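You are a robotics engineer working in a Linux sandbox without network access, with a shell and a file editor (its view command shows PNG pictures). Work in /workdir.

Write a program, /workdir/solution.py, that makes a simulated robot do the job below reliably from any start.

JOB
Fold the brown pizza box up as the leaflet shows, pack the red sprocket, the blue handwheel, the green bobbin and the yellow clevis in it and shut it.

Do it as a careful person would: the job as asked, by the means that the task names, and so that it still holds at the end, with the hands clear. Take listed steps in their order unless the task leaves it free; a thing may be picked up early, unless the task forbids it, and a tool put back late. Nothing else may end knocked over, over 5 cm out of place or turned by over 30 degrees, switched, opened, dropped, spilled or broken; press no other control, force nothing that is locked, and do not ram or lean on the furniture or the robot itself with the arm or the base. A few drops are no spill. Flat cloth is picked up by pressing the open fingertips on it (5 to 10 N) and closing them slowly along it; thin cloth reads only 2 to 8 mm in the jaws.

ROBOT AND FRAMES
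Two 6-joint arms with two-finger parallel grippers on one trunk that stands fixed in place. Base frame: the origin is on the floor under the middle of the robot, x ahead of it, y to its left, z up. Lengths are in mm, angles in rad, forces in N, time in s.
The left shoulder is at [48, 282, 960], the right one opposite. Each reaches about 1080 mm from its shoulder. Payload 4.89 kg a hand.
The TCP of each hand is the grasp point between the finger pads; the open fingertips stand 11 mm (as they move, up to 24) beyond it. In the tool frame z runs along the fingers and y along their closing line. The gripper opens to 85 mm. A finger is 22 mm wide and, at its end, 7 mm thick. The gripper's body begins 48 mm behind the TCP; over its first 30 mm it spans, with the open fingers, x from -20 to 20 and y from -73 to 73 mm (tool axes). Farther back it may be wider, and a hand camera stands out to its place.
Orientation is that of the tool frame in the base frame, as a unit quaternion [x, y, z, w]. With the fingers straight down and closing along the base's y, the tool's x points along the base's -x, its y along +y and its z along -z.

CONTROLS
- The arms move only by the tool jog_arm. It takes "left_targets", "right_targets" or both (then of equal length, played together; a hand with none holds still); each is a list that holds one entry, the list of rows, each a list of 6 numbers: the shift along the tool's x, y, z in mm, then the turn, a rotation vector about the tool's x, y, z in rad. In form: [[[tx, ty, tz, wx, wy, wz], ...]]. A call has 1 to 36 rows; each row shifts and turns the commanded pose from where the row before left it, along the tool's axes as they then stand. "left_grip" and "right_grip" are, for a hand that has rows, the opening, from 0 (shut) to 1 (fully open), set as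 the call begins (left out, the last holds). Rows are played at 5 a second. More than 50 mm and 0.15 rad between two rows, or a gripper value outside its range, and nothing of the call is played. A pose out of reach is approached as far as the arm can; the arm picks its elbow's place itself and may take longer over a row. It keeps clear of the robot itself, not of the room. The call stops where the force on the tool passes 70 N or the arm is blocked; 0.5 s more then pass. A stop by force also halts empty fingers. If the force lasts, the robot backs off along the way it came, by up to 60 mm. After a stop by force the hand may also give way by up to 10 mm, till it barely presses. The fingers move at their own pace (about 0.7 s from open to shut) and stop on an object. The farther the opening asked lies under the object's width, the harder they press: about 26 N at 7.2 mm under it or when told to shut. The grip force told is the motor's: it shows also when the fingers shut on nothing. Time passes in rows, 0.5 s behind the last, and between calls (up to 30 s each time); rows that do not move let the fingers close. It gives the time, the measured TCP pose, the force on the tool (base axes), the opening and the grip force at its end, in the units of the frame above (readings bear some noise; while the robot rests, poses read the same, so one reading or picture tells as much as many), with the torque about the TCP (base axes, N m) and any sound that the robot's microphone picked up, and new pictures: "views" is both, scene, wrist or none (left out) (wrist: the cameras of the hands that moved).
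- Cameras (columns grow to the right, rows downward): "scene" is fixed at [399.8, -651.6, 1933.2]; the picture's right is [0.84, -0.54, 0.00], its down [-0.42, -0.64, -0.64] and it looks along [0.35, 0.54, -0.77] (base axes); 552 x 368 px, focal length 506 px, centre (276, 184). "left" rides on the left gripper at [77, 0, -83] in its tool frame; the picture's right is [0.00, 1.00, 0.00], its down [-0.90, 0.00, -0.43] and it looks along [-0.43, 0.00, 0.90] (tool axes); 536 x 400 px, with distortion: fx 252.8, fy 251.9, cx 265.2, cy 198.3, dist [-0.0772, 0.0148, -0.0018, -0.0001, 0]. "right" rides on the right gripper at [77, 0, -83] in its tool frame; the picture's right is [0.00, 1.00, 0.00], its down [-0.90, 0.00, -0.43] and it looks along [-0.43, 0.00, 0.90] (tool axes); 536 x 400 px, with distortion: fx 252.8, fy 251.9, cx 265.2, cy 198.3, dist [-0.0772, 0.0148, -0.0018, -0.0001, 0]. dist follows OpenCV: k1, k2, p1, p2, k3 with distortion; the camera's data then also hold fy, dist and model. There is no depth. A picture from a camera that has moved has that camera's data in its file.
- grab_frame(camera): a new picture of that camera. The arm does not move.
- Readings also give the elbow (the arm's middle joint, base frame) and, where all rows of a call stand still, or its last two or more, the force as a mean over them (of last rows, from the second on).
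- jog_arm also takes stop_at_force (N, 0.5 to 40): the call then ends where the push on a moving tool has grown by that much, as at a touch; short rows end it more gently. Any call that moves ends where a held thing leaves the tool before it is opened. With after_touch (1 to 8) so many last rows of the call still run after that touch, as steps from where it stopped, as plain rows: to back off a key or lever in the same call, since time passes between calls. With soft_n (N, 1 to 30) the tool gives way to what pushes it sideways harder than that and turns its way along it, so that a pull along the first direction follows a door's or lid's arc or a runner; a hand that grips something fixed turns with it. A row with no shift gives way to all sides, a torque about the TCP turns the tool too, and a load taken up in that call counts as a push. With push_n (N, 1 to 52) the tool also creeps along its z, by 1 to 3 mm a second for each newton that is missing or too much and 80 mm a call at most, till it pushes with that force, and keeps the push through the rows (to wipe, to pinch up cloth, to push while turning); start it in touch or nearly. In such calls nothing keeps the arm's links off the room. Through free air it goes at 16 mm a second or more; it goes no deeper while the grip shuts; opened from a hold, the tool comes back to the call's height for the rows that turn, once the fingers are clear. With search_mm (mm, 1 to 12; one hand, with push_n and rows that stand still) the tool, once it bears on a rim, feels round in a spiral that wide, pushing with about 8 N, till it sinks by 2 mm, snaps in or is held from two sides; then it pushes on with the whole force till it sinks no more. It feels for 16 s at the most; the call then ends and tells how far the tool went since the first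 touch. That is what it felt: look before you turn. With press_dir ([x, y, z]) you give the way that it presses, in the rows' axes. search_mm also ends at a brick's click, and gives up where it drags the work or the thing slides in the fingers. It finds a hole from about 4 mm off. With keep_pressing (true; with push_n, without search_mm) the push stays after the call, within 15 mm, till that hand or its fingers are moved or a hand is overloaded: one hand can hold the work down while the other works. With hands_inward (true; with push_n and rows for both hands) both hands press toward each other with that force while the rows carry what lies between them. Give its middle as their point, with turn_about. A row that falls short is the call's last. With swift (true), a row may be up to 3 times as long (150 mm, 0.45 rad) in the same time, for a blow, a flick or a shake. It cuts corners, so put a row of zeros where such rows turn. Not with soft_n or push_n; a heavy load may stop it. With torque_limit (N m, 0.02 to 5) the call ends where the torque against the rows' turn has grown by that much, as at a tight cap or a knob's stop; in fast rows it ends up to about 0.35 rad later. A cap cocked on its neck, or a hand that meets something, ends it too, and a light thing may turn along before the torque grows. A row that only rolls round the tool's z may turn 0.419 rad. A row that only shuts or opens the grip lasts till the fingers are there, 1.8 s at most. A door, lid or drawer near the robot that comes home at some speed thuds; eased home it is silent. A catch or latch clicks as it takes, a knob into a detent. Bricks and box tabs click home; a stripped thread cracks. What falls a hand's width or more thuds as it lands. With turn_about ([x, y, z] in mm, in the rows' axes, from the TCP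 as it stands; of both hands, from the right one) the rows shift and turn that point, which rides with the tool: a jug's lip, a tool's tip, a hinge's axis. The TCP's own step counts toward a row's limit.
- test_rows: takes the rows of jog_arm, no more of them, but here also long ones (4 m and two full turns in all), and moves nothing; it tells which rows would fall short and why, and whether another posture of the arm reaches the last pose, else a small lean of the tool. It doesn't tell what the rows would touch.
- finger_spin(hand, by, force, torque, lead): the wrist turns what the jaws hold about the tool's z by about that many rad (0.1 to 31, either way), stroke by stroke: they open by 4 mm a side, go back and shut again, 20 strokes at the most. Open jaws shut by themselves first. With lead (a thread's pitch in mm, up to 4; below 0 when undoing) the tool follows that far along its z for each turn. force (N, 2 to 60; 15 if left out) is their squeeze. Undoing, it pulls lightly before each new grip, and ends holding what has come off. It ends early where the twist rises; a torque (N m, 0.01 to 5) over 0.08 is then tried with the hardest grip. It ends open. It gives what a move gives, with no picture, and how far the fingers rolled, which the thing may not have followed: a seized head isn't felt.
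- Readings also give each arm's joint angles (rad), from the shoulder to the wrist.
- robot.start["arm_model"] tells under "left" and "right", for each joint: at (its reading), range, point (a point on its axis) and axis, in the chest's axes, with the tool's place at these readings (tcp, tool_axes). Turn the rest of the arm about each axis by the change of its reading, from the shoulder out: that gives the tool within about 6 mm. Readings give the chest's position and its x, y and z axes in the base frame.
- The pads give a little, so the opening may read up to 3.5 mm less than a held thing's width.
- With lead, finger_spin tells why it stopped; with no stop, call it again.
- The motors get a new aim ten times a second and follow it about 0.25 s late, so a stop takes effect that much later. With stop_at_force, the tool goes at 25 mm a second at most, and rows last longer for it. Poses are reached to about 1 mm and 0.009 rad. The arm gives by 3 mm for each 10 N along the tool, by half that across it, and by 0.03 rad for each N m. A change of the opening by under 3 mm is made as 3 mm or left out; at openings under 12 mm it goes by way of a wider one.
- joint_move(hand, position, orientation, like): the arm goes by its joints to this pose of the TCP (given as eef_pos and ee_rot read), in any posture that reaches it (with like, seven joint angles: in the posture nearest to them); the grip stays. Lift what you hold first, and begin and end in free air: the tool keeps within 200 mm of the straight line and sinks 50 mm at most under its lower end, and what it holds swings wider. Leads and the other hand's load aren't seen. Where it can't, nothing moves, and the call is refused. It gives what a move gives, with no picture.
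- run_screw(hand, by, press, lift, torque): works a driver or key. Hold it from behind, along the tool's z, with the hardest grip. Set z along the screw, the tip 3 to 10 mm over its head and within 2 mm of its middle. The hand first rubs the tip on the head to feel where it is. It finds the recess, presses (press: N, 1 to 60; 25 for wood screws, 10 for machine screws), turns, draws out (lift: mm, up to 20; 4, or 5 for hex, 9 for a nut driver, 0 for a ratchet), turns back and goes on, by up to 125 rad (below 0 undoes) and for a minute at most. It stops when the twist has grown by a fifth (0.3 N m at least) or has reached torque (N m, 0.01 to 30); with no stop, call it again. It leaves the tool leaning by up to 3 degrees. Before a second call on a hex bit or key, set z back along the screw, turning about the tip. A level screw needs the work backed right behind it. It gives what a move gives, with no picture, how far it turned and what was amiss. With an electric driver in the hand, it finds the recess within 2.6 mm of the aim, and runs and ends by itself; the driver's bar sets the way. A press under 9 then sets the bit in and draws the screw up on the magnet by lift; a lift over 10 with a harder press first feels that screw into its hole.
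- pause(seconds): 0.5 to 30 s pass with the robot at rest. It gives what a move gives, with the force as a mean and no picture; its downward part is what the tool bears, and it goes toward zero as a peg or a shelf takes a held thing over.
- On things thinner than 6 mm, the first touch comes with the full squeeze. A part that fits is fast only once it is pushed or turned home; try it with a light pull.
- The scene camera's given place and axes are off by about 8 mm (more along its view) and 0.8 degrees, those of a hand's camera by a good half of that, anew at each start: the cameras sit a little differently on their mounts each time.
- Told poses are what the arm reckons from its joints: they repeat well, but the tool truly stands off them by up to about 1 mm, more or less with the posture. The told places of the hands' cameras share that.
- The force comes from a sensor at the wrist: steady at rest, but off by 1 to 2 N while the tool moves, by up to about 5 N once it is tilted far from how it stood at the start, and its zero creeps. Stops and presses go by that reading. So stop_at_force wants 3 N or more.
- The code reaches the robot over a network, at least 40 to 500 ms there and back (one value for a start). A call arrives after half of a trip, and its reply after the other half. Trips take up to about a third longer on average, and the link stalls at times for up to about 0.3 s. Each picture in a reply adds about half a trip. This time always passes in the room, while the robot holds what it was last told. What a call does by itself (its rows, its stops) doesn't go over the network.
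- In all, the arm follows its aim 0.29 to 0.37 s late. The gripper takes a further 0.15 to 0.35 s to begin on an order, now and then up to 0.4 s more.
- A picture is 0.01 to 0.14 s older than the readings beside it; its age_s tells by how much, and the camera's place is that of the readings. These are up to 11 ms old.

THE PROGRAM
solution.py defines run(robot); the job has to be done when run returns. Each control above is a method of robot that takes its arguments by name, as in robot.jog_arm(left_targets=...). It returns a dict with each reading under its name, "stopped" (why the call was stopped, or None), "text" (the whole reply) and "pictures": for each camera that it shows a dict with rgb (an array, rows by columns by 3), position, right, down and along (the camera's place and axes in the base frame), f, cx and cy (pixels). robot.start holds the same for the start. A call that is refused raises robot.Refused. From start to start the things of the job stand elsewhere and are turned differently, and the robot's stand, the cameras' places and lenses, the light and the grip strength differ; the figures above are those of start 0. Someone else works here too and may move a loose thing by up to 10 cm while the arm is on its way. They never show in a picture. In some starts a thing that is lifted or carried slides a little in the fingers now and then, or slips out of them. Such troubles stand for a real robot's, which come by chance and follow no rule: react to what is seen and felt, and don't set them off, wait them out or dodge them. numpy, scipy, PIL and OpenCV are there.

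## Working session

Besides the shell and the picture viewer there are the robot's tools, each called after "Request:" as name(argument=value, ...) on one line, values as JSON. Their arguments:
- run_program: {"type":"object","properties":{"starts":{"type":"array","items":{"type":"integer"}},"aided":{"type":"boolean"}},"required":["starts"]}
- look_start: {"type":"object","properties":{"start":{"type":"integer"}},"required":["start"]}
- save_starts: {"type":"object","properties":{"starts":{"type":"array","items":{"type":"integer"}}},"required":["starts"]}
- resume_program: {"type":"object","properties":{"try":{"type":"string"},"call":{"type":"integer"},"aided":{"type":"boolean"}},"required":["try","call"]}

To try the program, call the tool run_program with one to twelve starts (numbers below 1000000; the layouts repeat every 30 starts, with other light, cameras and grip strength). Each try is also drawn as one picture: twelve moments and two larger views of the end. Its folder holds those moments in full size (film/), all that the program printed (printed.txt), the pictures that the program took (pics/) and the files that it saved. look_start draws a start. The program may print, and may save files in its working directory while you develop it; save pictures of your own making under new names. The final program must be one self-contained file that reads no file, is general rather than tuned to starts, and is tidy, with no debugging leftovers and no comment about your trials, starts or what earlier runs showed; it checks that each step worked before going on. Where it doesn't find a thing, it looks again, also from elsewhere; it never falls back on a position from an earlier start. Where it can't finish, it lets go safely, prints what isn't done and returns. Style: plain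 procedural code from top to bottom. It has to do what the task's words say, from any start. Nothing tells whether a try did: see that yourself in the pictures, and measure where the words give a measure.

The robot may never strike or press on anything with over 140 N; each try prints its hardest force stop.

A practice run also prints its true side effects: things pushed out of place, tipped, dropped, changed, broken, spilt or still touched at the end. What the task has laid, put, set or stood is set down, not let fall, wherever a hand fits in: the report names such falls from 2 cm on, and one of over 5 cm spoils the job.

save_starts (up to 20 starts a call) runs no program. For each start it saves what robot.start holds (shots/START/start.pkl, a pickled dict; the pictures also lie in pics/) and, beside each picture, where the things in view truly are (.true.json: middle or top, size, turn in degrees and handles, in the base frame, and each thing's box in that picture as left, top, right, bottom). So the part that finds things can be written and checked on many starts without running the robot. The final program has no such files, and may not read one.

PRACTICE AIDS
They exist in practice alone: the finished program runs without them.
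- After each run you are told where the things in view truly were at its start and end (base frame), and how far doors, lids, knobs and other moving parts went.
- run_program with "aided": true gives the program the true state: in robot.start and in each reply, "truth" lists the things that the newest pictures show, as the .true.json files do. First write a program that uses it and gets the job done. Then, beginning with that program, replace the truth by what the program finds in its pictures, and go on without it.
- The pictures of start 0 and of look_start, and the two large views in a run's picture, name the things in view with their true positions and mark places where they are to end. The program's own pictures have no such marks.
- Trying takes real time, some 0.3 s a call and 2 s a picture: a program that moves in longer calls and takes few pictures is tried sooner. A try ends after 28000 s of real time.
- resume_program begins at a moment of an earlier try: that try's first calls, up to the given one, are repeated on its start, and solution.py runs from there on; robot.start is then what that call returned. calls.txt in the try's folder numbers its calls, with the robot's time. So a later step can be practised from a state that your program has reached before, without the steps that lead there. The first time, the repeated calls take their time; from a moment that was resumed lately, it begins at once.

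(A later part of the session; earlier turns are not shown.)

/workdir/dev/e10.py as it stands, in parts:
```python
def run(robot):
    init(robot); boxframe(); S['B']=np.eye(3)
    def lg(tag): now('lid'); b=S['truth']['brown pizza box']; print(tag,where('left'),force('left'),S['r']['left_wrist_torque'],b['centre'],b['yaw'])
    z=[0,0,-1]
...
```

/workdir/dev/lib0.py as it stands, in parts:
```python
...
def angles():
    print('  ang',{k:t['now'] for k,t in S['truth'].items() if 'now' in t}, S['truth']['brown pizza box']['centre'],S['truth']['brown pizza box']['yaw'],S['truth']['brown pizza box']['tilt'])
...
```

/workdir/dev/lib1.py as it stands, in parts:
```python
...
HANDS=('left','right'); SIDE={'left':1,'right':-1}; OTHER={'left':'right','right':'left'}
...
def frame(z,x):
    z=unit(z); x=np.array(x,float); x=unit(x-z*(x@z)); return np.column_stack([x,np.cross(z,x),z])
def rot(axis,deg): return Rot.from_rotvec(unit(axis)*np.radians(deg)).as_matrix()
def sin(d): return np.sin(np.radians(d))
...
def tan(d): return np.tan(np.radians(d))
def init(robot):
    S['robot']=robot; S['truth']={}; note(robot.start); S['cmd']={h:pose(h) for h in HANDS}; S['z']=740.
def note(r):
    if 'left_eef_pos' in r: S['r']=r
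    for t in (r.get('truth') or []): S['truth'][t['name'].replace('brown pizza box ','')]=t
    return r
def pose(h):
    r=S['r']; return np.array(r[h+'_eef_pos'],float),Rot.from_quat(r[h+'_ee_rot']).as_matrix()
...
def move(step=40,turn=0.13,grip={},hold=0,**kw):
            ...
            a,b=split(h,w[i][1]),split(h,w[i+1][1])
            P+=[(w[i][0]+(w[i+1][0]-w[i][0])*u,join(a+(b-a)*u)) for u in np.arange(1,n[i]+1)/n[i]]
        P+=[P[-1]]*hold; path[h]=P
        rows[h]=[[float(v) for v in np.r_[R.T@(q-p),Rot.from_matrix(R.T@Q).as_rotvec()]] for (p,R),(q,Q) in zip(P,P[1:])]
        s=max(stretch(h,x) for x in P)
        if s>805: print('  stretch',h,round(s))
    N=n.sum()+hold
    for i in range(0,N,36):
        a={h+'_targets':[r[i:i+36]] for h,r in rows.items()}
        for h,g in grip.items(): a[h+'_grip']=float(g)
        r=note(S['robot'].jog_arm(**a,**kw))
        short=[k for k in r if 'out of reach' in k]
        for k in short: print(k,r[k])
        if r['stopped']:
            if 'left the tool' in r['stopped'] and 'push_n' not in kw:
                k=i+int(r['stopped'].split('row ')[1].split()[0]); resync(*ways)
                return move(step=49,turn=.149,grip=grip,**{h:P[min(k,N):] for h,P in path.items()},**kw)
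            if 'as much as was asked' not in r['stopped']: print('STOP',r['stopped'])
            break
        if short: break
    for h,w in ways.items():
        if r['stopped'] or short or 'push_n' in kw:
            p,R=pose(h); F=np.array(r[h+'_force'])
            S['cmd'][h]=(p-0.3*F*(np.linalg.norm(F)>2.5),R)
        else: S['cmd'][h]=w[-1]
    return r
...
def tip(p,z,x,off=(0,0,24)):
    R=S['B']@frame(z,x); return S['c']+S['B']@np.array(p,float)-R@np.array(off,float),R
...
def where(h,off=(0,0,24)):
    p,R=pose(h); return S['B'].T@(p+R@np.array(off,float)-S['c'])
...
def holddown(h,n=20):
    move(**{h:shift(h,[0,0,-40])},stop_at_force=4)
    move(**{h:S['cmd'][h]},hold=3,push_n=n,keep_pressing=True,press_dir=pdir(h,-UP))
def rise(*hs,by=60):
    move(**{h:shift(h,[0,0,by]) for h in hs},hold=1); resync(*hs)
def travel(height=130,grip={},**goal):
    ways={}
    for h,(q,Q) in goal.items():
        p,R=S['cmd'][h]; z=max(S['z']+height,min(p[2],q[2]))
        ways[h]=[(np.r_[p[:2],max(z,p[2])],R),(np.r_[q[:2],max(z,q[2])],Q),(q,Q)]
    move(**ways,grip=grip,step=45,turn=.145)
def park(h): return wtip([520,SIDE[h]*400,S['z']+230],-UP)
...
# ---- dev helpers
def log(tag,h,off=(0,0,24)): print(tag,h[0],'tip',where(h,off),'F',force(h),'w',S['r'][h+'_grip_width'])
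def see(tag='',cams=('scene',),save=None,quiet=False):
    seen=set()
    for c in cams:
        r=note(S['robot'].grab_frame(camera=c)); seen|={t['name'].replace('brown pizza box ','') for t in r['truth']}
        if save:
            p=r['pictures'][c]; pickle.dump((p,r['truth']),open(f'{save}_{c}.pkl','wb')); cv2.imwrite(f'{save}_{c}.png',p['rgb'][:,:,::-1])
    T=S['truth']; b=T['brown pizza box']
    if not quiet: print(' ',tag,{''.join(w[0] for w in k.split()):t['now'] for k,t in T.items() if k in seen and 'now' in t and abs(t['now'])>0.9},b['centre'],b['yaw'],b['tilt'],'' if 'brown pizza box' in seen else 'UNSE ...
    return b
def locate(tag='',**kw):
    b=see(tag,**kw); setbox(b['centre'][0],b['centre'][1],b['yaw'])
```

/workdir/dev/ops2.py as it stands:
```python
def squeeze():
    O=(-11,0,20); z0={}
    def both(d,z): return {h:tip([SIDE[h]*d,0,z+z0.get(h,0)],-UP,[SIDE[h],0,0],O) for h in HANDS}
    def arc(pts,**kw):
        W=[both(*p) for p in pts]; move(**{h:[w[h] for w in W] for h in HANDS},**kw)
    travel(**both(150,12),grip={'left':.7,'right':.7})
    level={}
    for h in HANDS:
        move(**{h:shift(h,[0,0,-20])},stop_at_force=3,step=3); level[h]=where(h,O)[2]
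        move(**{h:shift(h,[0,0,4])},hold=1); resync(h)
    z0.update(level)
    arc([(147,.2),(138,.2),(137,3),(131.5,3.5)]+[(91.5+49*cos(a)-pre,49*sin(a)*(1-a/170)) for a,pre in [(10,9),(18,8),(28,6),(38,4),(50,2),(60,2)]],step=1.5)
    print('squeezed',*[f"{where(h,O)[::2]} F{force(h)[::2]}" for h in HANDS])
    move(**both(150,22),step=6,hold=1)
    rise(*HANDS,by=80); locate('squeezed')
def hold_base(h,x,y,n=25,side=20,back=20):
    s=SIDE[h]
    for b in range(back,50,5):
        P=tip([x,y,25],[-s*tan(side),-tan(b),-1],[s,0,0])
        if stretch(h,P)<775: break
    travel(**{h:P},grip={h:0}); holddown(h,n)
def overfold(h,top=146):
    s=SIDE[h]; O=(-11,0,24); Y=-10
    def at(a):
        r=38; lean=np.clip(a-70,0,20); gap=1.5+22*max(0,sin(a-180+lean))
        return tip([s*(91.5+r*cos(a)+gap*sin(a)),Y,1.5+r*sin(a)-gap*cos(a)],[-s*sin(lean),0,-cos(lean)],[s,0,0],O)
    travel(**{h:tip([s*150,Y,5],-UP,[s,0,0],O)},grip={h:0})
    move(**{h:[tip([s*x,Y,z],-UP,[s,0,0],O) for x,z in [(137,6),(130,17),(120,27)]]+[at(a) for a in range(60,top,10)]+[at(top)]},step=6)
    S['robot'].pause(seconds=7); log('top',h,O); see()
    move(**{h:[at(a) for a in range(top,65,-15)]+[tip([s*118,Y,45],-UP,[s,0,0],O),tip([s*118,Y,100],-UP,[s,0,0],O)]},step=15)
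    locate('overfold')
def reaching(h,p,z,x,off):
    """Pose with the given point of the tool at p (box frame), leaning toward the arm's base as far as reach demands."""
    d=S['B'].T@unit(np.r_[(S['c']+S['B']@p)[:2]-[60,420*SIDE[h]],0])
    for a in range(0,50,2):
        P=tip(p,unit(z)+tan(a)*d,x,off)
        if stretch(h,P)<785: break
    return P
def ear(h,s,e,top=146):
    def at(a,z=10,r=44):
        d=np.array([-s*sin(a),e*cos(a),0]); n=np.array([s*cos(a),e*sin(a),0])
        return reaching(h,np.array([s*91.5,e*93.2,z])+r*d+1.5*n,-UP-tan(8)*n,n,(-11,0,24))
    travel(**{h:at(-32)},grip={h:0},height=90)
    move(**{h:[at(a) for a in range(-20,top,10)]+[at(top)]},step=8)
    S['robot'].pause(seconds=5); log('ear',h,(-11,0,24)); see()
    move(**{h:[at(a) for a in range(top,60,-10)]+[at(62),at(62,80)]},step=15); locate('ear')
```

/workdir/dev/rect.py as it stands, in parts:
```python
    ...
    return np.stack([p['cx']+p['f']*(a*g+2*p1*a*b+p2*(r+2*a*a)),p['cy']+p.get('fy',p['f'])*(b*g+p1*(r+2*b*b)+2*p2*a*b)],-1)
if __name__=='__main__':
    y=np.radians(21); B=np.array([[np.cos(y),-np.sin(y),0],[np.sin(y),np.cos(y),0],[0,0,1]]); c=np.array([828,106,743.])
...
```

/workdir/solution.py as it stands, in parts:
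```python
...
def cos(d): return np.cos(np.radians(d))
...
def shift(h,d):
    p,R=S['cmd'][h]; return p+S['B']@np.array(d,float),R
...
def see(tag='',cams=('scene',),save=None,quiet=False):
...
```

View /tmp/a.png

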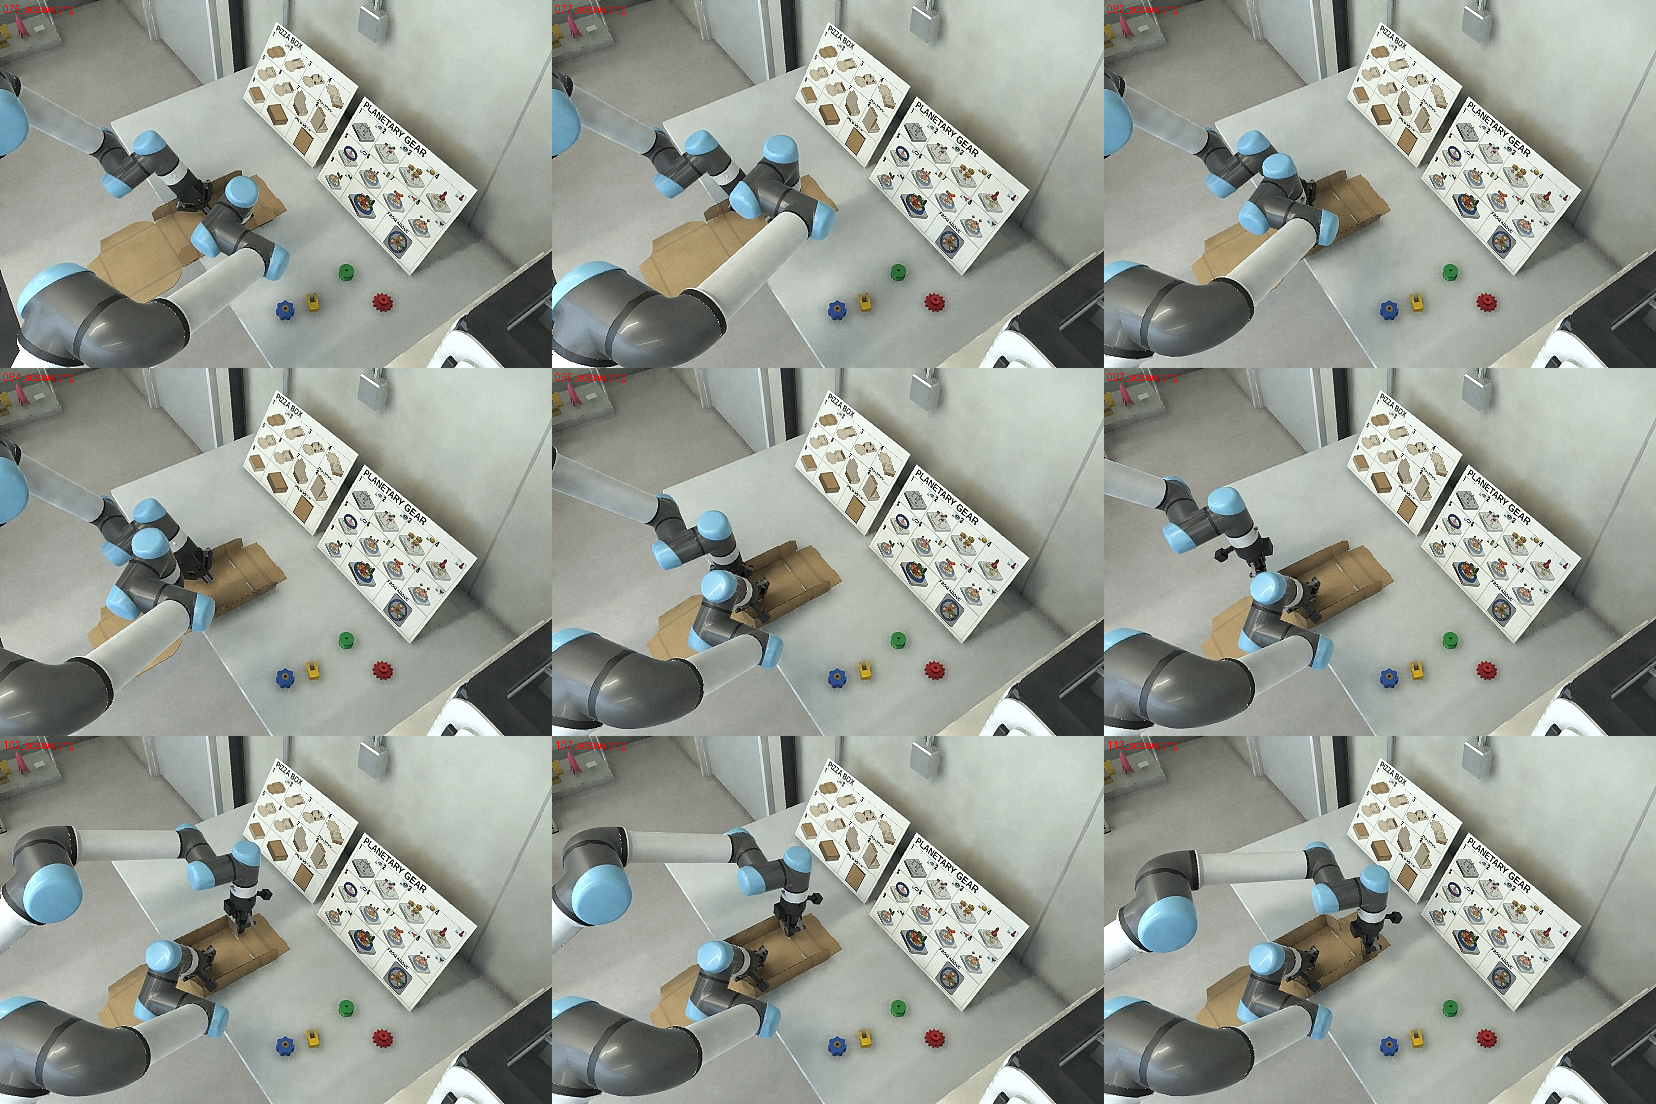

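```bash
cd /workdir/dev; cat > fake.py <<'E'
"""Offline kinematic checker: python fake.py edge y0 [file]  -> joint limits, reach, hand-hand clearance per calling function."""
import sys, pickle, inspect, numpy as np
from scipy.spatial.transform import Rotation as Rot
START=pickle.load(open('/workdir/shots/0/start.pkl','rb')); CH=np.array([0,0,960.])
IDX=[0,1,3,4,5,6]
class Arm:
    def __init__(s,h):
        m=START['arm_model'][h]; s.q0=np.array(m['at'])[IDX]; s.q=s.q0.copy(); s.P=np.array(m['point'])[IDX]+CH; s.A=np.array(m['axis'])[IDX]
        s.A/=np.linalg.norm(s.A,axis=1)[:,None]; s.rng=np.array(m['range'])[IDX]; s.t=np.array(m['tcp'])+CH; s.R0=np.array(m['tool_axes']).T
    def fk(s,q):
        R=np.eye(3); t=np.zeros(3); P=[]; A=[]
        for p,a,d in zip(s.P,s.A,q-s.q0):
            P.append(R@p+t); A.append(R@a); Q=Rot.from_rotvec(a*d).as_matrix(); t=R@(p-Q@p)+t; R=R@Q
        return R@s.t+t,R@s.R0,np.array(P),np.array(A)
    def ik(s,p,R):
        q=s.q.copy()
        for i in range(25):
            t,Q,P,A=s.fk(q); e=np.r_[(p-t)/300,Rot.from_matrix(R@Q.T).as_rotvec()]
            if np.linalg.norm(e)<2e-4: break
            J=np.vstack([np.cross(A,t-P).T/300,A.T]); q+=np.clip(J.T@np.linalg.solve(J@J.T+1e-4*np.eye(6),e),-.3,.3)
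        s.jump=np.abs(q-s.q).max(); s.q=q; s.err=np.linalg.norm(e)*300; s.JP,s.JA=P,A
    def spheres(s,p,R,w):
        P,A=s.JP,s.JA; C=[]
        def cap(a,b,r):
            for u in np.linspace(0,1,int(np.linalg.norm(b-a)/(r*.6))+2): C.append(np.r_[a+(b-a)*u,r])
        cap(P[1],P[2]-A[1]*((P[2]-P[1])@A[1]),62); cap(P[2],P[3],46); d=(P[4]-P[3])/np.linalg.norm(P[4]-P[3]); cap(P[3]-20*d,P[4],44)
        W=p-242*R[:,2]; d=(W-P[4])/np.linalg.norm(W-P[4]); cap(P[4]-20*d,W,42); cap(W-20*R[:,2],p-115*R[:,2],42)
        H=hand(w); return np.vstack([C,np.c_[p+H[:,:3]@R.T,H[:,3]]])
def hand(w):
    H=[]; t=24-13*(w/85)**2.7
    def cap(a,b,r):
        a,b=np.array(a,float),np.array(b,float)
        for u in np.linspace(0,1,int(np.linalg.norm(b-a)/(r*.8))+2): H.append(np.r_[a+(b-a)*u,r])
    k=np.array([56+12*w/85,-58-8*w/85])
    for g in (1,-1):
        for x in (-7,0,7):
            cap([x,g*(w/2+3.7),t-3.7],[x,g*(w/2+4),t-35],3.9); cap([x*.8,g*(w/2+8),t-22],[x*.8,g*(w/2+12),t-40],5)
            cap([x*.9,g*(w/2+16),t-43],[x*.9,g*k[0],k[1]],7)
        for x in (-13,13): cap([x,g*(w/2+10),t-44],[x,g*13,-72],6.5)
        cap([0,g*k[0],k[1]],[0,g*32,-82],9)
    cap([0,-15,-78],[0,15,-78],24); cap([0,0,-105],[0,0,-112],38)
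    cap([40,0,-108],[85,0,-95],7); cap([84,-6,-94],[84,6,-94],19); cap([-45,-6,-92],[-45,6,-108],18)
    return np.array(H)
class Fake:
    class Refused(Exception): pass
    def __init__(s,edge,y0,yaw=90):
        s.edge=edge; s.box=[edge+117,y0,741]; s.yaw=yaw; s.arm={h:Arm(h) for h in ('left','right')}; s.w={h:85. for h in s.arm}; s.pose={}; s.log={}; s.n=0
        for h,g in (('left',1),('right',-1)):
            t=np.array([520,g*400,994.]); a=s.arm[h]
            for u in np.linspace(0,1,8): a.ik(a.t+(t-a.t)*u,a.R0)
            s.pose[h]=(t,np.diag([-1.,1,-1]))
        s.start=s.reply()
    def reply(s,stopped=None):
        r={'stopped':stopped,'text':'','truth':[{'name':'brown pizza box','centre':s.box,'yaw':s.yaw,'tilt':0}],'time_s':s.n*.2}
        for h,(p,R) in s.pose.items():
            r[h+'_eef_pos']=p.copy(); r[h+'_ee_rot']=Rot.from_matrix(R).as_quat(); r[h+'_force']=np.zeros(3); r[h+'_wrist_torque']=np.zeros(3); r[h+'_grip_width']=s.w[h]; r[h+'_finger_force']=0; r[h+'_joint angles']=np.insert(s.arm[h].q,2,0)
        return r
    def grab_frame(s,camera): r=s.reply(); r['pictures']={camera:{'rgb':np.zeros((4,4,3),np.uint8)}}; return r
    def pause(s,seconds): s.n+=seconds*5; return s.reply()
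    def jog_arm(s,**k):
        st=[f for f in inspect.stack(0)]; i=[f.function for f in st].index('run'); tag=(st[i].lineno,st[i-1].function,st[i].frame.f_lasti)
        L=s.log.setdefault(tag,{'gap':999,'left':[9,0,0,0,999],'right':[9,0,0,0,999]})
        rows={h:k[h+'_targets'][0] for h in s.arm if h+'_targets' in k}
        for h in rows:
            if h+'_grip' in k: s.w[h]=85*k[h+'_grip']
        for i in range(len(next(iter(rows.values())))):
            s.n+=1
            for h,r in rows.items():
                v=np.array(r[i]); p,R=s.pose[h]; assert np.linalg.norm(v[:3])<=50 and np.linalg.norm(v[3:])<=.15
                q=p+R@v[:3]; Q=R@Rot.from_rotvec(v[3:]).as_matrix()
                if 'stop_at_force' in k and q[2]<p[2]-.5 and (q+24*Q[:,2])[2]<743: q[2]+=743-(q+24*Q[:,2])[2]; s.pose[h]=(q,Q); return s.reply('as much as was asked')
                s.pose[h]=(q,Q); a=s.arm[h]; a.ik(q,Q); m=np.minimum(a.q-a.rng[:,0],a.rng[:,1]-a.q); m=np.r_[m,abs(np.sin(a.q[4]))]
                if m.min()<L[h][0]: L[h][:2]=m.min(),m.argmin()+1
                L[h][2]=max(L[h][2],a.err); L[h][3]=max(L[h][3],a.jump)
            A,B=[s.arm[h].spheres(*s.pose[h],s.w[h]) for h in s.arm]
            L['gap']=min(L['gap'],(np.linalg.norm(A[:,None,:3]-B[None,:,:3],axis=2)-A[:,None,3]-B[None,:,3]).min())
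            for h,C in (('left',A),('right',B)):
                C=C[C[:,3]>6]; dx=np.maximum(0,s.edge-C[:,0]); dz=C[:,2]-740
                leaf=(s.edge+360+0.3*np.clip(dz,0,300)-C[:,0])*.95+np.maximum(0,dz-300)
                L[h][4]=min(L[h][4],(np.minimum(np.where(dz>0,np.hypot(dx,dz),dx),leaf)-C[:,3]).min())
        return s.reply()
def check(edge,y0,file='/workdir/solution.py',yaw=90,every=False):
    g={'print':lambda *a,**k:None}; exec(open(file).read(),g); f=Fake(edge,y0,yaw)
    import os; os.chdir('/tmp'); g['run'](f); print('== edge',edge,'y0',y0,'rows',f.n)
    for t,L in f.log.items():
        bad=L['gap']<30 or any(L[h][0]<.25 or L[h][2]>1 or L[h][3]>.5 or L[h][4]<12 for h in f.arm)
        if bad or every: print(t[0],t[1],'gap %d'%L['gap'],*['%s j%d %.2f err %.0f jump %.2f room %d;'%(h[0],L[h][1],L[h][0],L[h][2],L[h][3],L[h][4]) for h in f.arm if L[h][0]<9],'<<<' if bad else '')
if __name__=='__main__':
    a=sys.argv[1:]; every='-v' in a; a=[x for x in a if x!='-v']
    for i in range(0,len(a),2): check(float(a[i]),float(a[i+1]),every=every)
E
cat > e14.py <<'E'
def run(robot):
    init(robot); locate('start')
    hold_base('right',-25,35)
    overfold('left'); rise('right',by=90)
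    travel(right=park('right'))
    hold_base('left',25,0)
    overfold('right')
    ear('right',-1,1); rise('left',by=90)
    travel(left=park('left'))
    hold_base('right',-25,30,back=30)
    ear('left',1,1)
    ear('left',1,-1)
    ear('left',-1,-1); rise('right',by=90)
    travel(left=park('left'),right=park('right')); locate('parked',save='ears')
E
cat lib1.py ops1.py ops2.py e14.py > ../solution.py; time python fake.py -v 615 187
```

```text
== edge 615.0 y0 187.0 rows 889
183 hold_base gap 194 r j3 0.85 err 0 jump 0.10 room 26; 
184 overfold gap 82 l j3 0.85 err 0 jump 0.13 room 41; 
184 rise gap 92 r j7 0.99 err 0 jump 0.05 room 56; 
185 travel gap 93 r j3 0.85 err 0 jump 0.10 room 132; 
186 hold_base gap 444 l j7 0.94 err 0 jump 0.16 room 26; 
187 overfold gap 74 r j3 0.85 err 0 jump 0.15 room 41; 
188 ear gap 5 r j3 0.86 err 0 jump 0.12 room 43; <<<
188 rise gap 47 l j7 0.94 err 0 jump 0.07 room 56; 
189 travel gap 47 l j3 0.85 err 0 jump 0.09 room 132; 
190 hold_base gap 186 r j2 0.96 err 0 jump 0.10 room 21; 
191 ear gap -22 l j3 0.78 err 0 jump 0.13 room 43; <<<
192 ear gap 36 l j6 -0.35 err 0 jump 0.17 room 39; <<<
193 ear gap 34 l j6 -0.31 err 0 jump 0.14 room 36; <<<
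193 rise gap 86 r j7 1.00 err 0 jump 0.05 room 51; 
194 travel gap 80 l j6 0.20 err 0 jump 0.18 room 75; r j3 0.84 err 0 jump 0.08 room 129; <<<
real	0m9.371s
user	0m7.924s
sys	0m1.170s
```

```bash
cd /workdir/dev; python - <<'E'
s=open('ops2.py').read()
s=s.replace("-UP-tan(8)*n,n,(-11,0,24))","-UP-tan(6)*n,e*n,(-11*e,0,24))").replace("log('ear',h,(-11,0,24))","log('ear',h,(-11*e,0,24))")
a=s.index('def hold_base'); b=s.index('def overfold')
s=s[:a]+'''def hold_base(h,x,y,n=25,side=20,back=20):
    s=SIDE[h]
    travel(**{h:reaching(h,np.array([x,y,25]),[-s*tan(side),-tan(back),-1],[s,0,0],(0,0,24))},grip={h:0}); holddown(h,n)
'''+s[b:]
s+='''def nudge():
    O=(-11,0,20)
    def both(d,z): return {h:tip([SIDE[h]*d,20,z],-UP,[SIDE[h],0,0],O) for h in HANDS}
    travel(**both(130,30),grip={'left':.4,'right':.4})
    move(**both(92,30),step=6,hold=8); move(**both(115,30),step=6); rise(*HANDS,by=80); locate('nudged')
'''
open('ops2.py','w').write(s)
E
cat > e14.py <<'E'
def run(robot):
    init(robot); locate('start')
    hold_base('right',-25,-30,side=25,back=10)
    overfold('left')
    ear('left',1,1); rise('right',by=90)
    travel(right=park('right'),left=park('left'))
    hold_base('left',25,-30,side=25,back=0)
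    overfold('right')
    ear('right',-1,1); rise('left',by=90)
    travel(left=park('left'),right=park('right'))
    hold_base('right',-25,50,side=15,back=30)
    ear('left',1,-1)
    ear('left',-1,-1); rise('right',by=90)
    nudge()
    travel(left=park('left'),right=park('right')); locate('parked',save='ears')
E
cat lib1.py ops1.py ops2.py e14.py > ../solution.py; time python fake.py -v 615 187 685 187;  python fake.py 555 187 555 50 685 50
```

```text
== edge 615.0 y0 187.0 rows 734
185 hold_base gap 260 r j3 0.85 err 0 jump 0.13 room 28; 
186 overfold gap 67 l j3 0.85 err 0 jump 0.13 room 41; 
187 ear gap 41 l j3 0.80 err 0 jump 0.12 room 43; 
187 rise gap 89 r j2 0.91 err 0 jump 0.05 room 58; 
188 travel gap 90 l j3 0.84 err 0 jump 0.07 room 141; r j3 0.85 err 0 jump 0.13 room 134; 
189 hold_base gap 437 l j3 0.85 err 0 jump 0.10 room 30; 
190 overfold gap 67 r j3 0.85 err 0 jump 0.15 room 41; 
191 ear gap 42 r j3 0.86 err 0 jump 0.12 room 43; 
191 rise gap 100 l j7 0.91 err 0 jump 0.06 room 60; 
192 travel gap 104 l j3 0.85 err 0 jump 0.10 room 136; r j3 0.85 err 0 jump 0.11 room 141; 
193 hold_base gap 180 r j3 0.84 err 0 jump 0.09 room 23; 
194 ear gap 69 l j3 0.85 err 0 jump 0.15 room 43; 
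195 ear gap 46 l j3 0.62 err 0 jump 0.12 room 43; 
195 rise gap 70 r j7 0.99 err 0 jump 0.05 room 53; 
196 nudge gap 45 l j3 0.63 err 0 jump 0.18 room 63; r j2 0.96 err 0 jump 0.11 room 63; 
197 travel gap 126 l j3 0.85 err 0 jump 0.12 room 143; r j3 0.85 err 0 jump 0.16 room 143; 
== edge 685.0 y0 187.0 rows 736
185 hold_base gap 313 r j3 0.65 err 0 jump 0.20 room 28; 
186 overfold gap 67 l j3 0.85 err 0 jump 0.13 room 41; 
187 ear gap 41 l j6 0.84 err 0 jump 0.12 room 43; 
187 rise gap 89 r j3 0.66 err 0 jump 0.05 room 58; 
188 travel gap 90 l j3 0.85 err 0 jump 0.06 room 141; r j3 0.65 err 0 jump 0.20 room 134; 
189 hold_base gap 437 l j3 0.85 err 0 jump 0.10 room 30; 
190 overfold gap 67 r j3 0.44 err 0 jump 0.25 room 41; 
191 ear gap 42 r j3 0.44 err 0 jump 0.20 room 43; 
191 rise gap 100 l j7 0.91 err 0 jump 0.05 room 60; 
192 travel gap 104 l j3 0.85 err 0 jump 0.10 room 136; r j3 0.85 err 0 jump 0.13 room 141; 
193 hold_base gap 211 r j3 0.85 err 0 jump 0.11 room 23; 
194 ear gap 69 l j3 0.61 err 0 jump 0.15 room 42; 
195 ear gap 30 l j3 0.61 err 0 jump 0.12 room 39; 
195 rise gap 48 r j2 0.94 err 0 jump 0.05 room 53; 
196 nudge gap 37 l j3 0.58 err 0 jump 0.15 room 63; r j3 0.62 err 0 jump 0.11 room 63; 
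197 travel gap 125 l j3 0.85 err 0 jump 0.11 room 143; r j3 0.63 err 0 jump 0.22 room 143; 
== edge 555.0 y0 187.0 rows 734
== edge 555.0 y0 50.0 rows 732
== edge 685.0 y0 50.0 rows 736
195 ear gap -33 l j3 0.61 err 0 jump 0.12 room 30; <<<
real	0m13.736s
user	0m12.271s
sys	0m1.586s
```

Request:
resume_program(try="016_start0", call=35, aided=true)

```text
start 0: the program ran to its end; ended at 250 s after 58 calls; force stops 0; side effects: none; picture: runs/019_start0/film.png
truly, at the start (base frame, mm): brown pizza box middle [828.0, 106.0, 741.0], turned 21.0 degrees; red sprocket middle [967.0, -289.0, 750.0], turned 73.0 degrees; brown pizza box inside top [828.0, 107.0, 743.0], turned 21.0 degrees; blue handwheel middle [742.0, -170.0, 751.0], turned 142.0 degrees; green bobbin middle [941.0, -170.0, 752.0], turned -124.0 degrees; yellow clevis middle [814.0, -189.0, 750.0], turned 65.0 degrees; brown pizza box left back ear middle [677.0, 177.0, 741.0], turned to 0.0 degrees (shut 90.0, open 0.0); brown pizza box left lid wing middle [643.0, 292.0, 741.0], turned to 0.0 degrees (shut 90.0, open 0.0); brown pizza box back wall middle [785.0, 219.0, 741.0], turned to -0.0 degrees (shut 90.0, open 0.0); brown pizza box lid middle [743.0, 327.0, 741.0], turned to 0.0 degrees (shut 90.0, open 0.0); brown pizza box left side middle [720.0, 64.0, 741.0], turned to 0.0 degrees (shut 90.0, open 0.0); brown pizza box lid flap middle [703.0, 431.0, 741.0], turned to 0.0 degrees (shut 90.0, open 0.0); brown pizza box right lid wing middle [841.0, 368.0, 741.0], turned to 0.0 degrees (shut 90.0, open 0.0); brown pizza box right back ear middle [893.0, 260.0, 741.0], turned to 0.0 degrees (shut 90.0, open 0.0); brown pizza box right side middle [937.0,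 147.0, 741.0], turned to 0.0 degrees (shut 90.0, open 0.0); brown pizza box left front ear middle [764.0, -50.0, 741.0], turned to -0.0 degrees (shut 90.0, open 0.0)
truly, at the end (base frame, mm): brown pizza box middle [734.0, 177.0, 741.0], turned 91.0 degrees; red sprocket middle [967.0, -289.0, 750.0], turned 73.0 degrees; brown pizza box inside top [732.0, 177.0, 743.0], turned 91.0 degrees; blue handwheel middle [742.0, -170.0, 751.0], turned 142.0 degrees; green bobbin middle [941.0, -170.0, 752.0], turned -124.0 degrees; yellow clevis middle [814.0, -189.0, 750.0], turned 65.0 degrees; brown pizza box right lid wing middle [492.0, 279.0, 731.0], turned to -0.3 degrees (shut 90.0, open 0.0); brown pizza box right back ear middle [637.0, 243.0, 769.0], turned to 84.4 degrees (shut 90.0, open 0.0); brown pizza box right side middle [732.0, 272.0, 766.0], turned to 82.6 degrees (shut 90.0, open 0.0); brown pizza box lid middle [497.0, 173.0, 732.0], turned to -1.7 degrees (shut 90.0, open 0.0); brown pizza box back wall middle [613.0, 175.0, 740.0], turned to -2.8 degrees (shut 90.0, open 0.0); brown pizza box lid flap middle [386.0, 171.0, 723.0], turned to 0.0 degrees (shut 90.0, open 0.0); brown pizza box left back ear middle [638.0, 107.0, 769.0], turned to 80.9 degrees (shut 90.0, open 0.0); brown pizza box right front ear middle [827.0, 244.0, 770.0], turned to 89.2 degrees (shut 90.0, open 0.0); brown pizza box left lid wing middle [496.0, 67.0, 732.0], turned to 0.0 degrees (shut 90.0, open 0.0); brown pizza box left side middle [736.0, 82.0, 766.0], turned to 82.5 degrees (shut 90.0, open 0.0)
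truly, parts that move: brown pizza box left back ear turns from 90 (shut) to 0 (open) degrees: 0 at the start, -10.4 to 142.8 on the way, 80.9 at the end; brown pizza box left lid wing turns from 90 (shut) to 0 (open) degrees: 0 at the start, 0 to 0 on the way, 0 at the end; brown pizza box back wall turns from 90 (shut) to 0 (open) degrees: -0 at the start, -2.8 to -0 on the way, -2.8 at the end; brown pizza box lid turns from 90 (shut) to 0 (open) degrees: 0 at the start, -1.7 to 0 on the way, -1.7 at the end; brown pizza box left side turns from 90 (shut) to 0 (open) degrees: 0 at the start, 0 to 139.5 on the way, 82.5 at the end; brown pizza box lid flap turns from 90 (shut) to 0 (open) degrees: 0 at the start, 0 to 0 on the way, 0 at the end; brown pizza box right lid wing turns from 90 (shut) to 0 (open) degrees: 0 at the start, -0.3 to 0 on the way, -0.3 at the end; brown pizza box right back ear turns from 90 (shut) to 0 (open) degrees: 0 at the start, -10.4 to 144.5 on the way, 84.4 at the end
  start {'rs': 22.8, 'ls': 22.6, 'bw': -2.7} [732.0, 187.0, 741.0] 90.0 0 
top l tip [ 63.7 -10.9  27.4] F [6.8 1.6 6.8] w 0.0
   {'rs': 139.5, 'ls': 22.6, 'rbe': -10.4, 'rfe': -10.4, 'bw': -2.7} [732.0, 187.0, 741.0] 90.0 0 
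  overfold {'rs': 82.1, 'ls': 22.6, 'bw': -2.7} [732.0, 187.0, 741.0] 90.0 0 
ear l tip [65.8 57.4  9.7] F [-0.7  0.3  0.2] w 0.0
   {'rs': 76.8, 'ls': 22.6, 'rbe': 144.5, 'bw': -2.7} [733.0, 187.0, 741.0] 90.0 0 
  ear {'rs': 76.8, 'ls': 22.6, 'rbe': 84.4, 'bw': -2.7} [733.0, 187.0, 741.0] 90.0 0 
top r tip [-63.3  -8.3  27.4] F [-6.9  2.1  6.2] w 0.0
   {'rs': 76.8, 'ls': 139.5, 'rbe': 84.4, 'lbe': -10.4, 'lfe': -10.4, 'bw': -2.7} [733.0, 187.0, 741.0] 90.0 0 
  overfold {'rs': 76.8, 'ls': 82.1, 'rbe': 84.4, 'bw': -2.7, 'l': -1.5} [733.0, 187.0, 741.0] 90.0 0 
ear r tip [-65.4  60.    9.6] F [1.2 0.3 0. ] w 0.0
   {'rs': 76.8, 'ls': 73.3, 'rbe': 84.4, 'lbe': 142.8, 'bw': -2.7} [734.0, 187.0, 741.0] 90.0 0 
  ear {'rs': 76.8, 'ls': 73.3, 'rbe': 84.4, 'lbe': 83.6, 'bw': -2.7} [734.0, 187.0, 741.0] 90.0 0 
ear l tip [ 65.4 -58.3  11.3] F [-0.4 -0.3 -0.3] w 0.0
   {'rs': 76.3, 'ls': 81.1, 'rbe': 84.4, 'lbe': 81.4, 'bw': -2.7, 'l': -1.6} [734.0, 178.0, 741.0] 91.0 0 
  ear {'rs': 76.3, 'ls': 81.1, 'rbe': 84.4, 'lbe': 81.4, 'rfe': 89.2, 'bw': -2.7, 'l': -1.6} [734.0, 178.0, 741.0] 91.0 0 
ear l tip [-66.4 -58.8  10.8] F [ 1.  -0.6 -0.6] w 0.0
   {'rs': 76.3, 'ls': 72.0, 'rbe': 84.4, 'lbe': 80.9, 'lfe': 143.1, 'bw': -2.7, 'l': -1.6} [734.0, 178.0, 741.0] 91.0 0 
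  ear {'rs': 76.3, 'ls': 72.0, 'rbe': 84.4, 'lbe': 80.9, 'rfe': 89.2, 'lfe': 83.6, 'bw': -2.7} [734.0, 178.0, 741.0] 91.0 0 
  nudged {'rs': 82.6, 'ls': 82.5, 'rbe': 84.4, 'lbe': 80.9, 'lfe': 83.6, 'bw': -2.8} [734.0, 177.0, 741.0] 91.0 0 
  parked {'rs': 82.6, 'ls': 82.5, 'rbe': 84.4, 'lbe': 80.9, 'rfe': 89.2, 'bw': -2.8, 'l': -1.7} [734.0, 177.0, 741.0] 91.0 0
```

```bash
cd /workdir/dev; cat > geom.py <<'E'
def blank():
    """The blank's panels: parent, a point on the crease, its axis and the flat outline (box frame)."""
    def both(half): return half+[(-x,y) for x,y in half[::-1]]
    P={'base':(None,None,None,both([(91.5,-96.5),(91.5,96.5)])),
       'front':('base',(0,-96.5),(-1,0),both([(91,-96.5),(91,-145.5)])),
       'top':('front',(0,-145.5),(-1,0),both([(88,-145.5),(88,-152.2)])),
       'inner':('top',(0,-152.2),(-1,0),both([(87,-152.2),(85,-200)])),
       'back':('base',(0,96.5),(1,0),both([(91,96.5),(91,145.6)])),
       'lid':('back',(0,145.6),(1,0),both([(86.8,145.6),(86.8,328.6)])),
       'flap':('lid',(0,328.6),(1,0),both([(81,328.6),(72,368.7)]))}
    for s,k in ((1,'+'),(-1,'-')):
        def put(name,parent,at,axis,pts): P[name+k]=(parent,(s*at[0],at[1]),axis,[(s*x,y) for x,y in pts])
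        put('side','base',(91.5,0),(0,-s),[(91.5,-93.2),(140.6,-93.2),(140.6,93.2),(91.5,93.2)])
        put('front ear','side'+k,(0,-93.2),(-1,0),[(93.5,-93.2),(93.5,-151),(127,-151),(139,-139),(139,-93.2)])
        put('back ear','side'+k,(0,93.2),(1,0),[(93.5,93.2),(93.5,148),(127,148),(139,136),(139,93.2)])
        put('wing','lid',(86.8,0),(0,-s),[(86.8,152),(105,160),(119,177),(125.3,197),(125.3,305),(86.8,321)])
    return P
BLANK=blank()
def folded(angles):
    """Rotation and shift of each panel (box frame) at these crease angles."""
    T={'base':(np.eye(3),np.zeros(3))}
    for k,(parent,at,axis,_) in BLANK.items():
        if parent:
            R,t=T[parent]; Q=rot(np.r_[axis,0],angles.get(k,0)); a=np.r_[at,1.5]; T[k]=(R@Q,R@(a-Q@a)+t)
    return T
def outlines(angles):
    return {k:np.c_[BLANK[k][3],np.full(len(BLANK[k][3]),1.5)]@R.T+t for k,(R,t) in folded(angles).items()}
def sign(s): return '+' if s>0 else '-'
E
python - <<'E'
s=open('fake.py').read()
s=s.replace("""                C=C[C[:,3]>6];""","""                if h in rows:
                    S=s.g['S']; H=hand(s.w[h]); H=H[H[:,2]<-12]; p,R=s.pose[h]; X=(p+H[:,:3]@R.T-S['c'])@S['B']; G=s.g['folded'](S['fold'])
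                    for nm,(Q,t) in G.items():
                        Y=(X-t)@Q; poly=np.array(s.g['BLANK'][nm][3],np.float32); lo,hi=poly.min(0),poly.max(0)
                        d=np.linalg.norm(np.c_[np.maximum(0,np.maximum(lo-Y[:,:2],Y[:,:2]-hi)),Y[:,2]-1.5],axis=1)-H[:,3]-1.5
                        if d.min()<12: L.setdefault('box',{}); key=h[0]+':'+nm; L['box'][key]=min(L['box'].get(key,99),round(d.min()))
                C=C[C[:,3]>6];""")
s=s.replace("f=Fake(edge,y0,yaw)","f=Fake(edge,y0,yaw); f.g=g")
s=s.replace("'<<<' if bad else '')","L.get('box',''),'<<<' if bad else '')")
open('fake.py','w').write(s)
s=open('lib1.py').read()
s=s.replace("S['z']=740.","S['z']=740.; S['fold']={}")
open('lib1.py','w').write(s)
s=open('ops2.py').read()
s=s.replace("locate('squeezed')","locate('squeezed'); S['fold'].update({'side+':22,'side-':22})")
s=s.replace("locate('overfold')","locate('overfold'); S['fold']['side'+sign(s)]=82")
s=s.replace("step=15); locate('ear')","step=15); locate('ear'); S['fold'][('front ear','back ear')[e>0]+sign(s)]=85")
open('ops2.py','w').write(s)
E
cat > mk.sh <<'E'
#!/bin/bash
cd /workdir/dev; cat lib1.py geom.py ops*.py $1.py > ../solution.py
E
chmod +x mk.sh; ./mk.sh e14;  python fake.py -v 615 187 | grep hold_base
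```

```text
213 hold_base gap 260 r j3 0.85 err 0 jump 0.13 room 28;  
217 hold_base gap 437 l j3 0.85 err 0 jump 0.10 room 30;  
221 hold_base gap 180 r j3 0.84 err 0 jump 0.09 room 23; {'r:back ear-': -6} 
```

```bash
cd /workdir/dev; cat > ops3.py <<'E'
def prop(h,x,y,n=25,side=15,back=25):
    s=SIDE[h]
    travel(**{h:reaching(h,np.array([x,y,25]),[-s*tan(side),-tan(back),-1],[0,1,0],(0,0,24))},grip={h:0}); holddown(h,n)
def front_up():
    L=55; z=[-sin(L),0,-cos(L)]; X=[-cos(L),0,sin(L)]; O=(11,0,24)
    def at(a,x=70,r=82,under=17):
        d=np.array([0,-cos(a),sin(a)]); n=np.array([0,sin(a),cos(a)])
        return tip(np.array([x,-96.5,1.5])+r*d-n*(1.5+under*cos(a)**2+7*sin(a)),z,X,O)
    travel(right=tip([0,230,15],[tan(15),0,-1],[0,1,0]),left=tip([115,-178,23],z,X,O),grip={'left':0,'right':0})
    move(right=shift('right',[0,-3,-46]),step=4,hold=2); see('seesaw')
    move(left=tip([70,-178,23],z,X,O),step=8)
    move(right=shift('right',[0,3,46]),step=5); see('propped')
    prop('right',20,20); see('held')
    move(left=[at(a) for a in range(30,91,6)],step=8); log('up','left',O)
    S['robot'].pause(seconds=5); see('up')
    move(left=[at(a) for a in range(90,39,-10)]+[at(40,120),tip([150,-160,130],z,X,O)],step=15); locate('front up'); S['fold']['front']=52
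def roll(h='left'):
    w=40; t=22; O=(0,SIDE[h]*w/2,t)
    def at(y,z): return reaching(h,np.array([0,y,z]),-UP,[SIDE[h],0,0],O)
    travel(**{h:at(-190,68)},grip={h:w/85},height=150)
    move(**{h:[at(-140,72),at(-106,84)]},step=8); log('90',h,O); see()
    move(**{h:[at(-85,82),at(-70,72)]},step=5); log('over',h,O); see()
    move(**{h:[at(-60,62),at(-58,52)]},step=4); log('flat',h,O); see(save='flat',cams=('scene','left','right'))
    move(**{h:at(-58,20)},step=4); log('down',h,O); see(save='down',cams=('scene','left','right'))
    for g in (30,20,13,7):
        O=(0,-SIDE[h]*max(g,10)/2,23)
        r=move(**{h:at(-98.5,20)},grip={h:g/85},step=2,hold=2); log('pinch',h,O); print({k:r[k] for k in r if 'sound' in k or 'hear' in k or 'mic' in k}); see()
    print(r['text'])
    move(**{h:S['cmd'][h]},grip={h:30/85},hold=3); rise(h,by=80); locate('rolled',save='rolled',cams=('scene','left','right'))
E
cat > e15.py <<'E'
def run(robot):
    init(robot); locate('start'); S['fold']={k+s:a for s in '+-' for k,a in (('side',82),('front ear',85),('back ear',85))}
    front_up()
    roll()
    rise('right',by=90)
    travel(left=park('left'),right=park('right')); locate('parked')
E
./mk.sh e15;  python fake.py -v 615 177 685 170 555 170; tail -2 ../runs/019_start0/calls.txt; python -c "
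import sys;sys.path.insert(0,'.')
exec(open('../solution.py').read());print(rot(UP,90)@frame(-UP,[1,0,0]), frame(-UP,[1,0,0]))"
```

```text
== edge 615.0 y0 177.0 rows 282
242 front_up gap 119 l j7 0.60 err 0 jump 0.13 room 16; r j3 0.83 err 0 jump 0.09 room 27; {'r:lid': -6} 
243 roll gap -14 l j3 0.53 err 0 jump 0.09 room 45; {'l:inner': -8, 'l:top': 4, 'l:front': 9} <<<
244 rise gap 45 r j2 0.95 err 0 jump 0.05 room 57;  
245 travel gap 42 l j3 0.85 err 0 jump 0.11 room 120; r j3 0.85 err 0 jump 0.12 room 133;  
== edge 685.0 y0 170.0 rows 281
242 front_up gap 109 l j3 -0.11 err 18 jump 0.36 room 16; r j2 0.81 err 0 jump 0.11 room 27; {'r:lid': -6} <<<
243 roll gap -14 l j3 0.12 err 0 jump 0.11 room 54; {'l:inner': -7, 'l:top': 4, 'l:front': 10} <<<
244 rise gap 45 r j2 0.85 err 0 jump 0.05 room 57;  
245 travel gap 42 l j3 0.52 err 0 jump 0.21 room 120; r j3 0.85 err 0 jump 0.16 room 133;  
== edge 555.0 y0 170.0 rows 281
242 front_up gap 119 l j7 0.60 err 0 jump 0.08 room 16; r j3 0.80 err 0 jump 0.07 room 27; {'r:lid': -6} 
243 roll gap -14 l j7 0.63 err 0 jump 0.09 room 45; {'l:inner': -8, 'l:top': 4, 'l:front': 9} <<<
244 rise gap 45 r j7 1.00 err 0 jump 0.05 room 57;  
245 travel gap 44 l j3 0.85 err 0 jump 0.09 room 120; r j3 0.84 err 0 jump 0.11 room 133;  
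92 249.8 s jog_arm
93 249.9 s grab_frame
[[ 0.  1.  0.]
 [ 1. -0.  0.]
 [ 0.  0. -1.]] [[ 1.  0. -0.]
 [ 0. -1. -0.]
 [ 0.  0. -1.]]
```

```bash
cd /workdir/dev; python - <<'E'
s=open('ops3.py').read()
s=s.replace("return tip(np.array([x,-96.5,1.5])+r*d-n*(1.5+under*cos(a)**2+7*sin(a)),z,X,O)","return reaching('left',np.array([x,-96.5,1.5])+r*d-n*(1.5+under*cos(a)**2+7*sin(a)),z,X,O)")
s=s.replace("left=tip([115,-178,23],z,X,O)","left=reaching('left',np.array([115,-165,23]),z,X,O)").replace("move(left=tip([70,-178,23],z,X,O),step=8)","move(left=shift('left',[-45,0,0]),step=8)")
s=s.replace("prop('right',20,20)","prop('right',5,50,side=25,back=27)")
a=s.index('def roll'); b=s.index("    for g in (30")
s=s[:a]+'''def roll(h='left'):
    def at(y,z,w=0): return reaching(h,np.array([0,y,z]),-UP,[SIDE[h],0,0],(0,-SIDE[h]*(w/2+7),24-w/20))
    travel(**{h:at(-178,68)},grip={h:0},height=150); O=(0,-7,24)
    move(**{h:[at(-140,72),at(-99,84)]},step=8); log('90',h,O); see()
    move(**{h:[at(-78,82),at(-63,72)]},step=5); log('over',h,O); see()
    move(**{h:[at(-55,62),at(-52,54)]},step=4); log('flat',h,O); see(save='flat',cams=('scene','left','right'))
    for w in (14,27,40): move(**{h:at(-52,54,w)},grip={h:w/85},step=4)
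    O=(0,-27,22); see('opened')
    move(**{h:at(-52,20,40)},step=4); log('down',h,O); see(save='down',cams=('scene','left','right'))
'''+s[b:]
s=s.replace("O=(0,-SIDE[h]*max(g,10)/2,23)\n        r=move(**{h:at(-98.5,20)}","O=(0,SIDE[h]*max(g,10)/2,23)\n        r=move(**{h:reaching(h,np.array([0,-98.5,20]),-UP,[SIDE[h],0,0],O)}")
open('ops3.py','w').write(s)
E
./mk.sh e15;  python fake.py -v 615 177 685 170
```

```text
== edge 615.0 y0 177.0 rows 252
243 front_up gap 150 l j7 0.60 err 0 jump 0.11 room 19; r j3 0.83 err 0 jump 0.13 room 22; {'r:lid': -6, 'r:back ear-': -4, 'r:side-': 10} 
244 roll gap 54 l j3 0.57 err 0 jump 0.09 room 42; {'l:inner': 7, 'l:front': 11, 'l:top': 9} 
245 rise gap 77 r j7 1.00 err 0 jump 0.05 room 52; {'r:back ear-': 11} 
246 travel gap 81 l j3 0.85 err 0 jump 0.11 room 130; r j3 0.84 err 0 jump 0.10 room 129;  
== edge 685.0 y0 170.0 rows 252
243 front_up gap 158 l j3 0.17 err 0 jump 0.14 room 20; r j3 0.85 err 0 jump 0.12 room 22; {'r:lid': -6, 'r:back ear-': -4, 'r:side-': 10} <<<
244 roll gap 54 l j3 0.12 err 0 jump 0.11 room 55; {'l:inner': 7, 'l:front': 11, 'l:top': 9} <<<
245 rise gap 77 r j2 0.94 err 0 jump 0.05 room 52; {'r:back ear-': 11} 
246 travel gap 81 l j3 0.60 err 0 jump 0.19 room 130; r j3 0.85 err 0 jump 0.12 room 129;  
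```

```bash
cd /workdir/dev; sed -i "s/prop('right',5,50,side=25,back=27)/prop('right',10,42,side=20,back=22)/" ops3.py; ./mk.sh e15;  python fake.py -v 615 177
```

```text
== edge 615.0 y0 177.0 rows 252
243 front_up gap 143 l j7 0.60 err 0 jump 0.11 room 19; r j3 0.83 err 0 jump 0.08 room 26; {'r:lid': -6, 'r:back ear-': 10} 
244 roll gap 30 l j3 0.57 err 0 jump 0.09 room 42; {'l:inner': 7, 'l:front': 11, 'l:top': 9} 
245 rise gap 56 r j7 1.00 err 0 jump 0.05 room 56;  
246 travel gap 56 l j3 0.85 err 0 jump 0.11 room 130; r j3 0.85 err 0 jump 0.11 room 132;  
```

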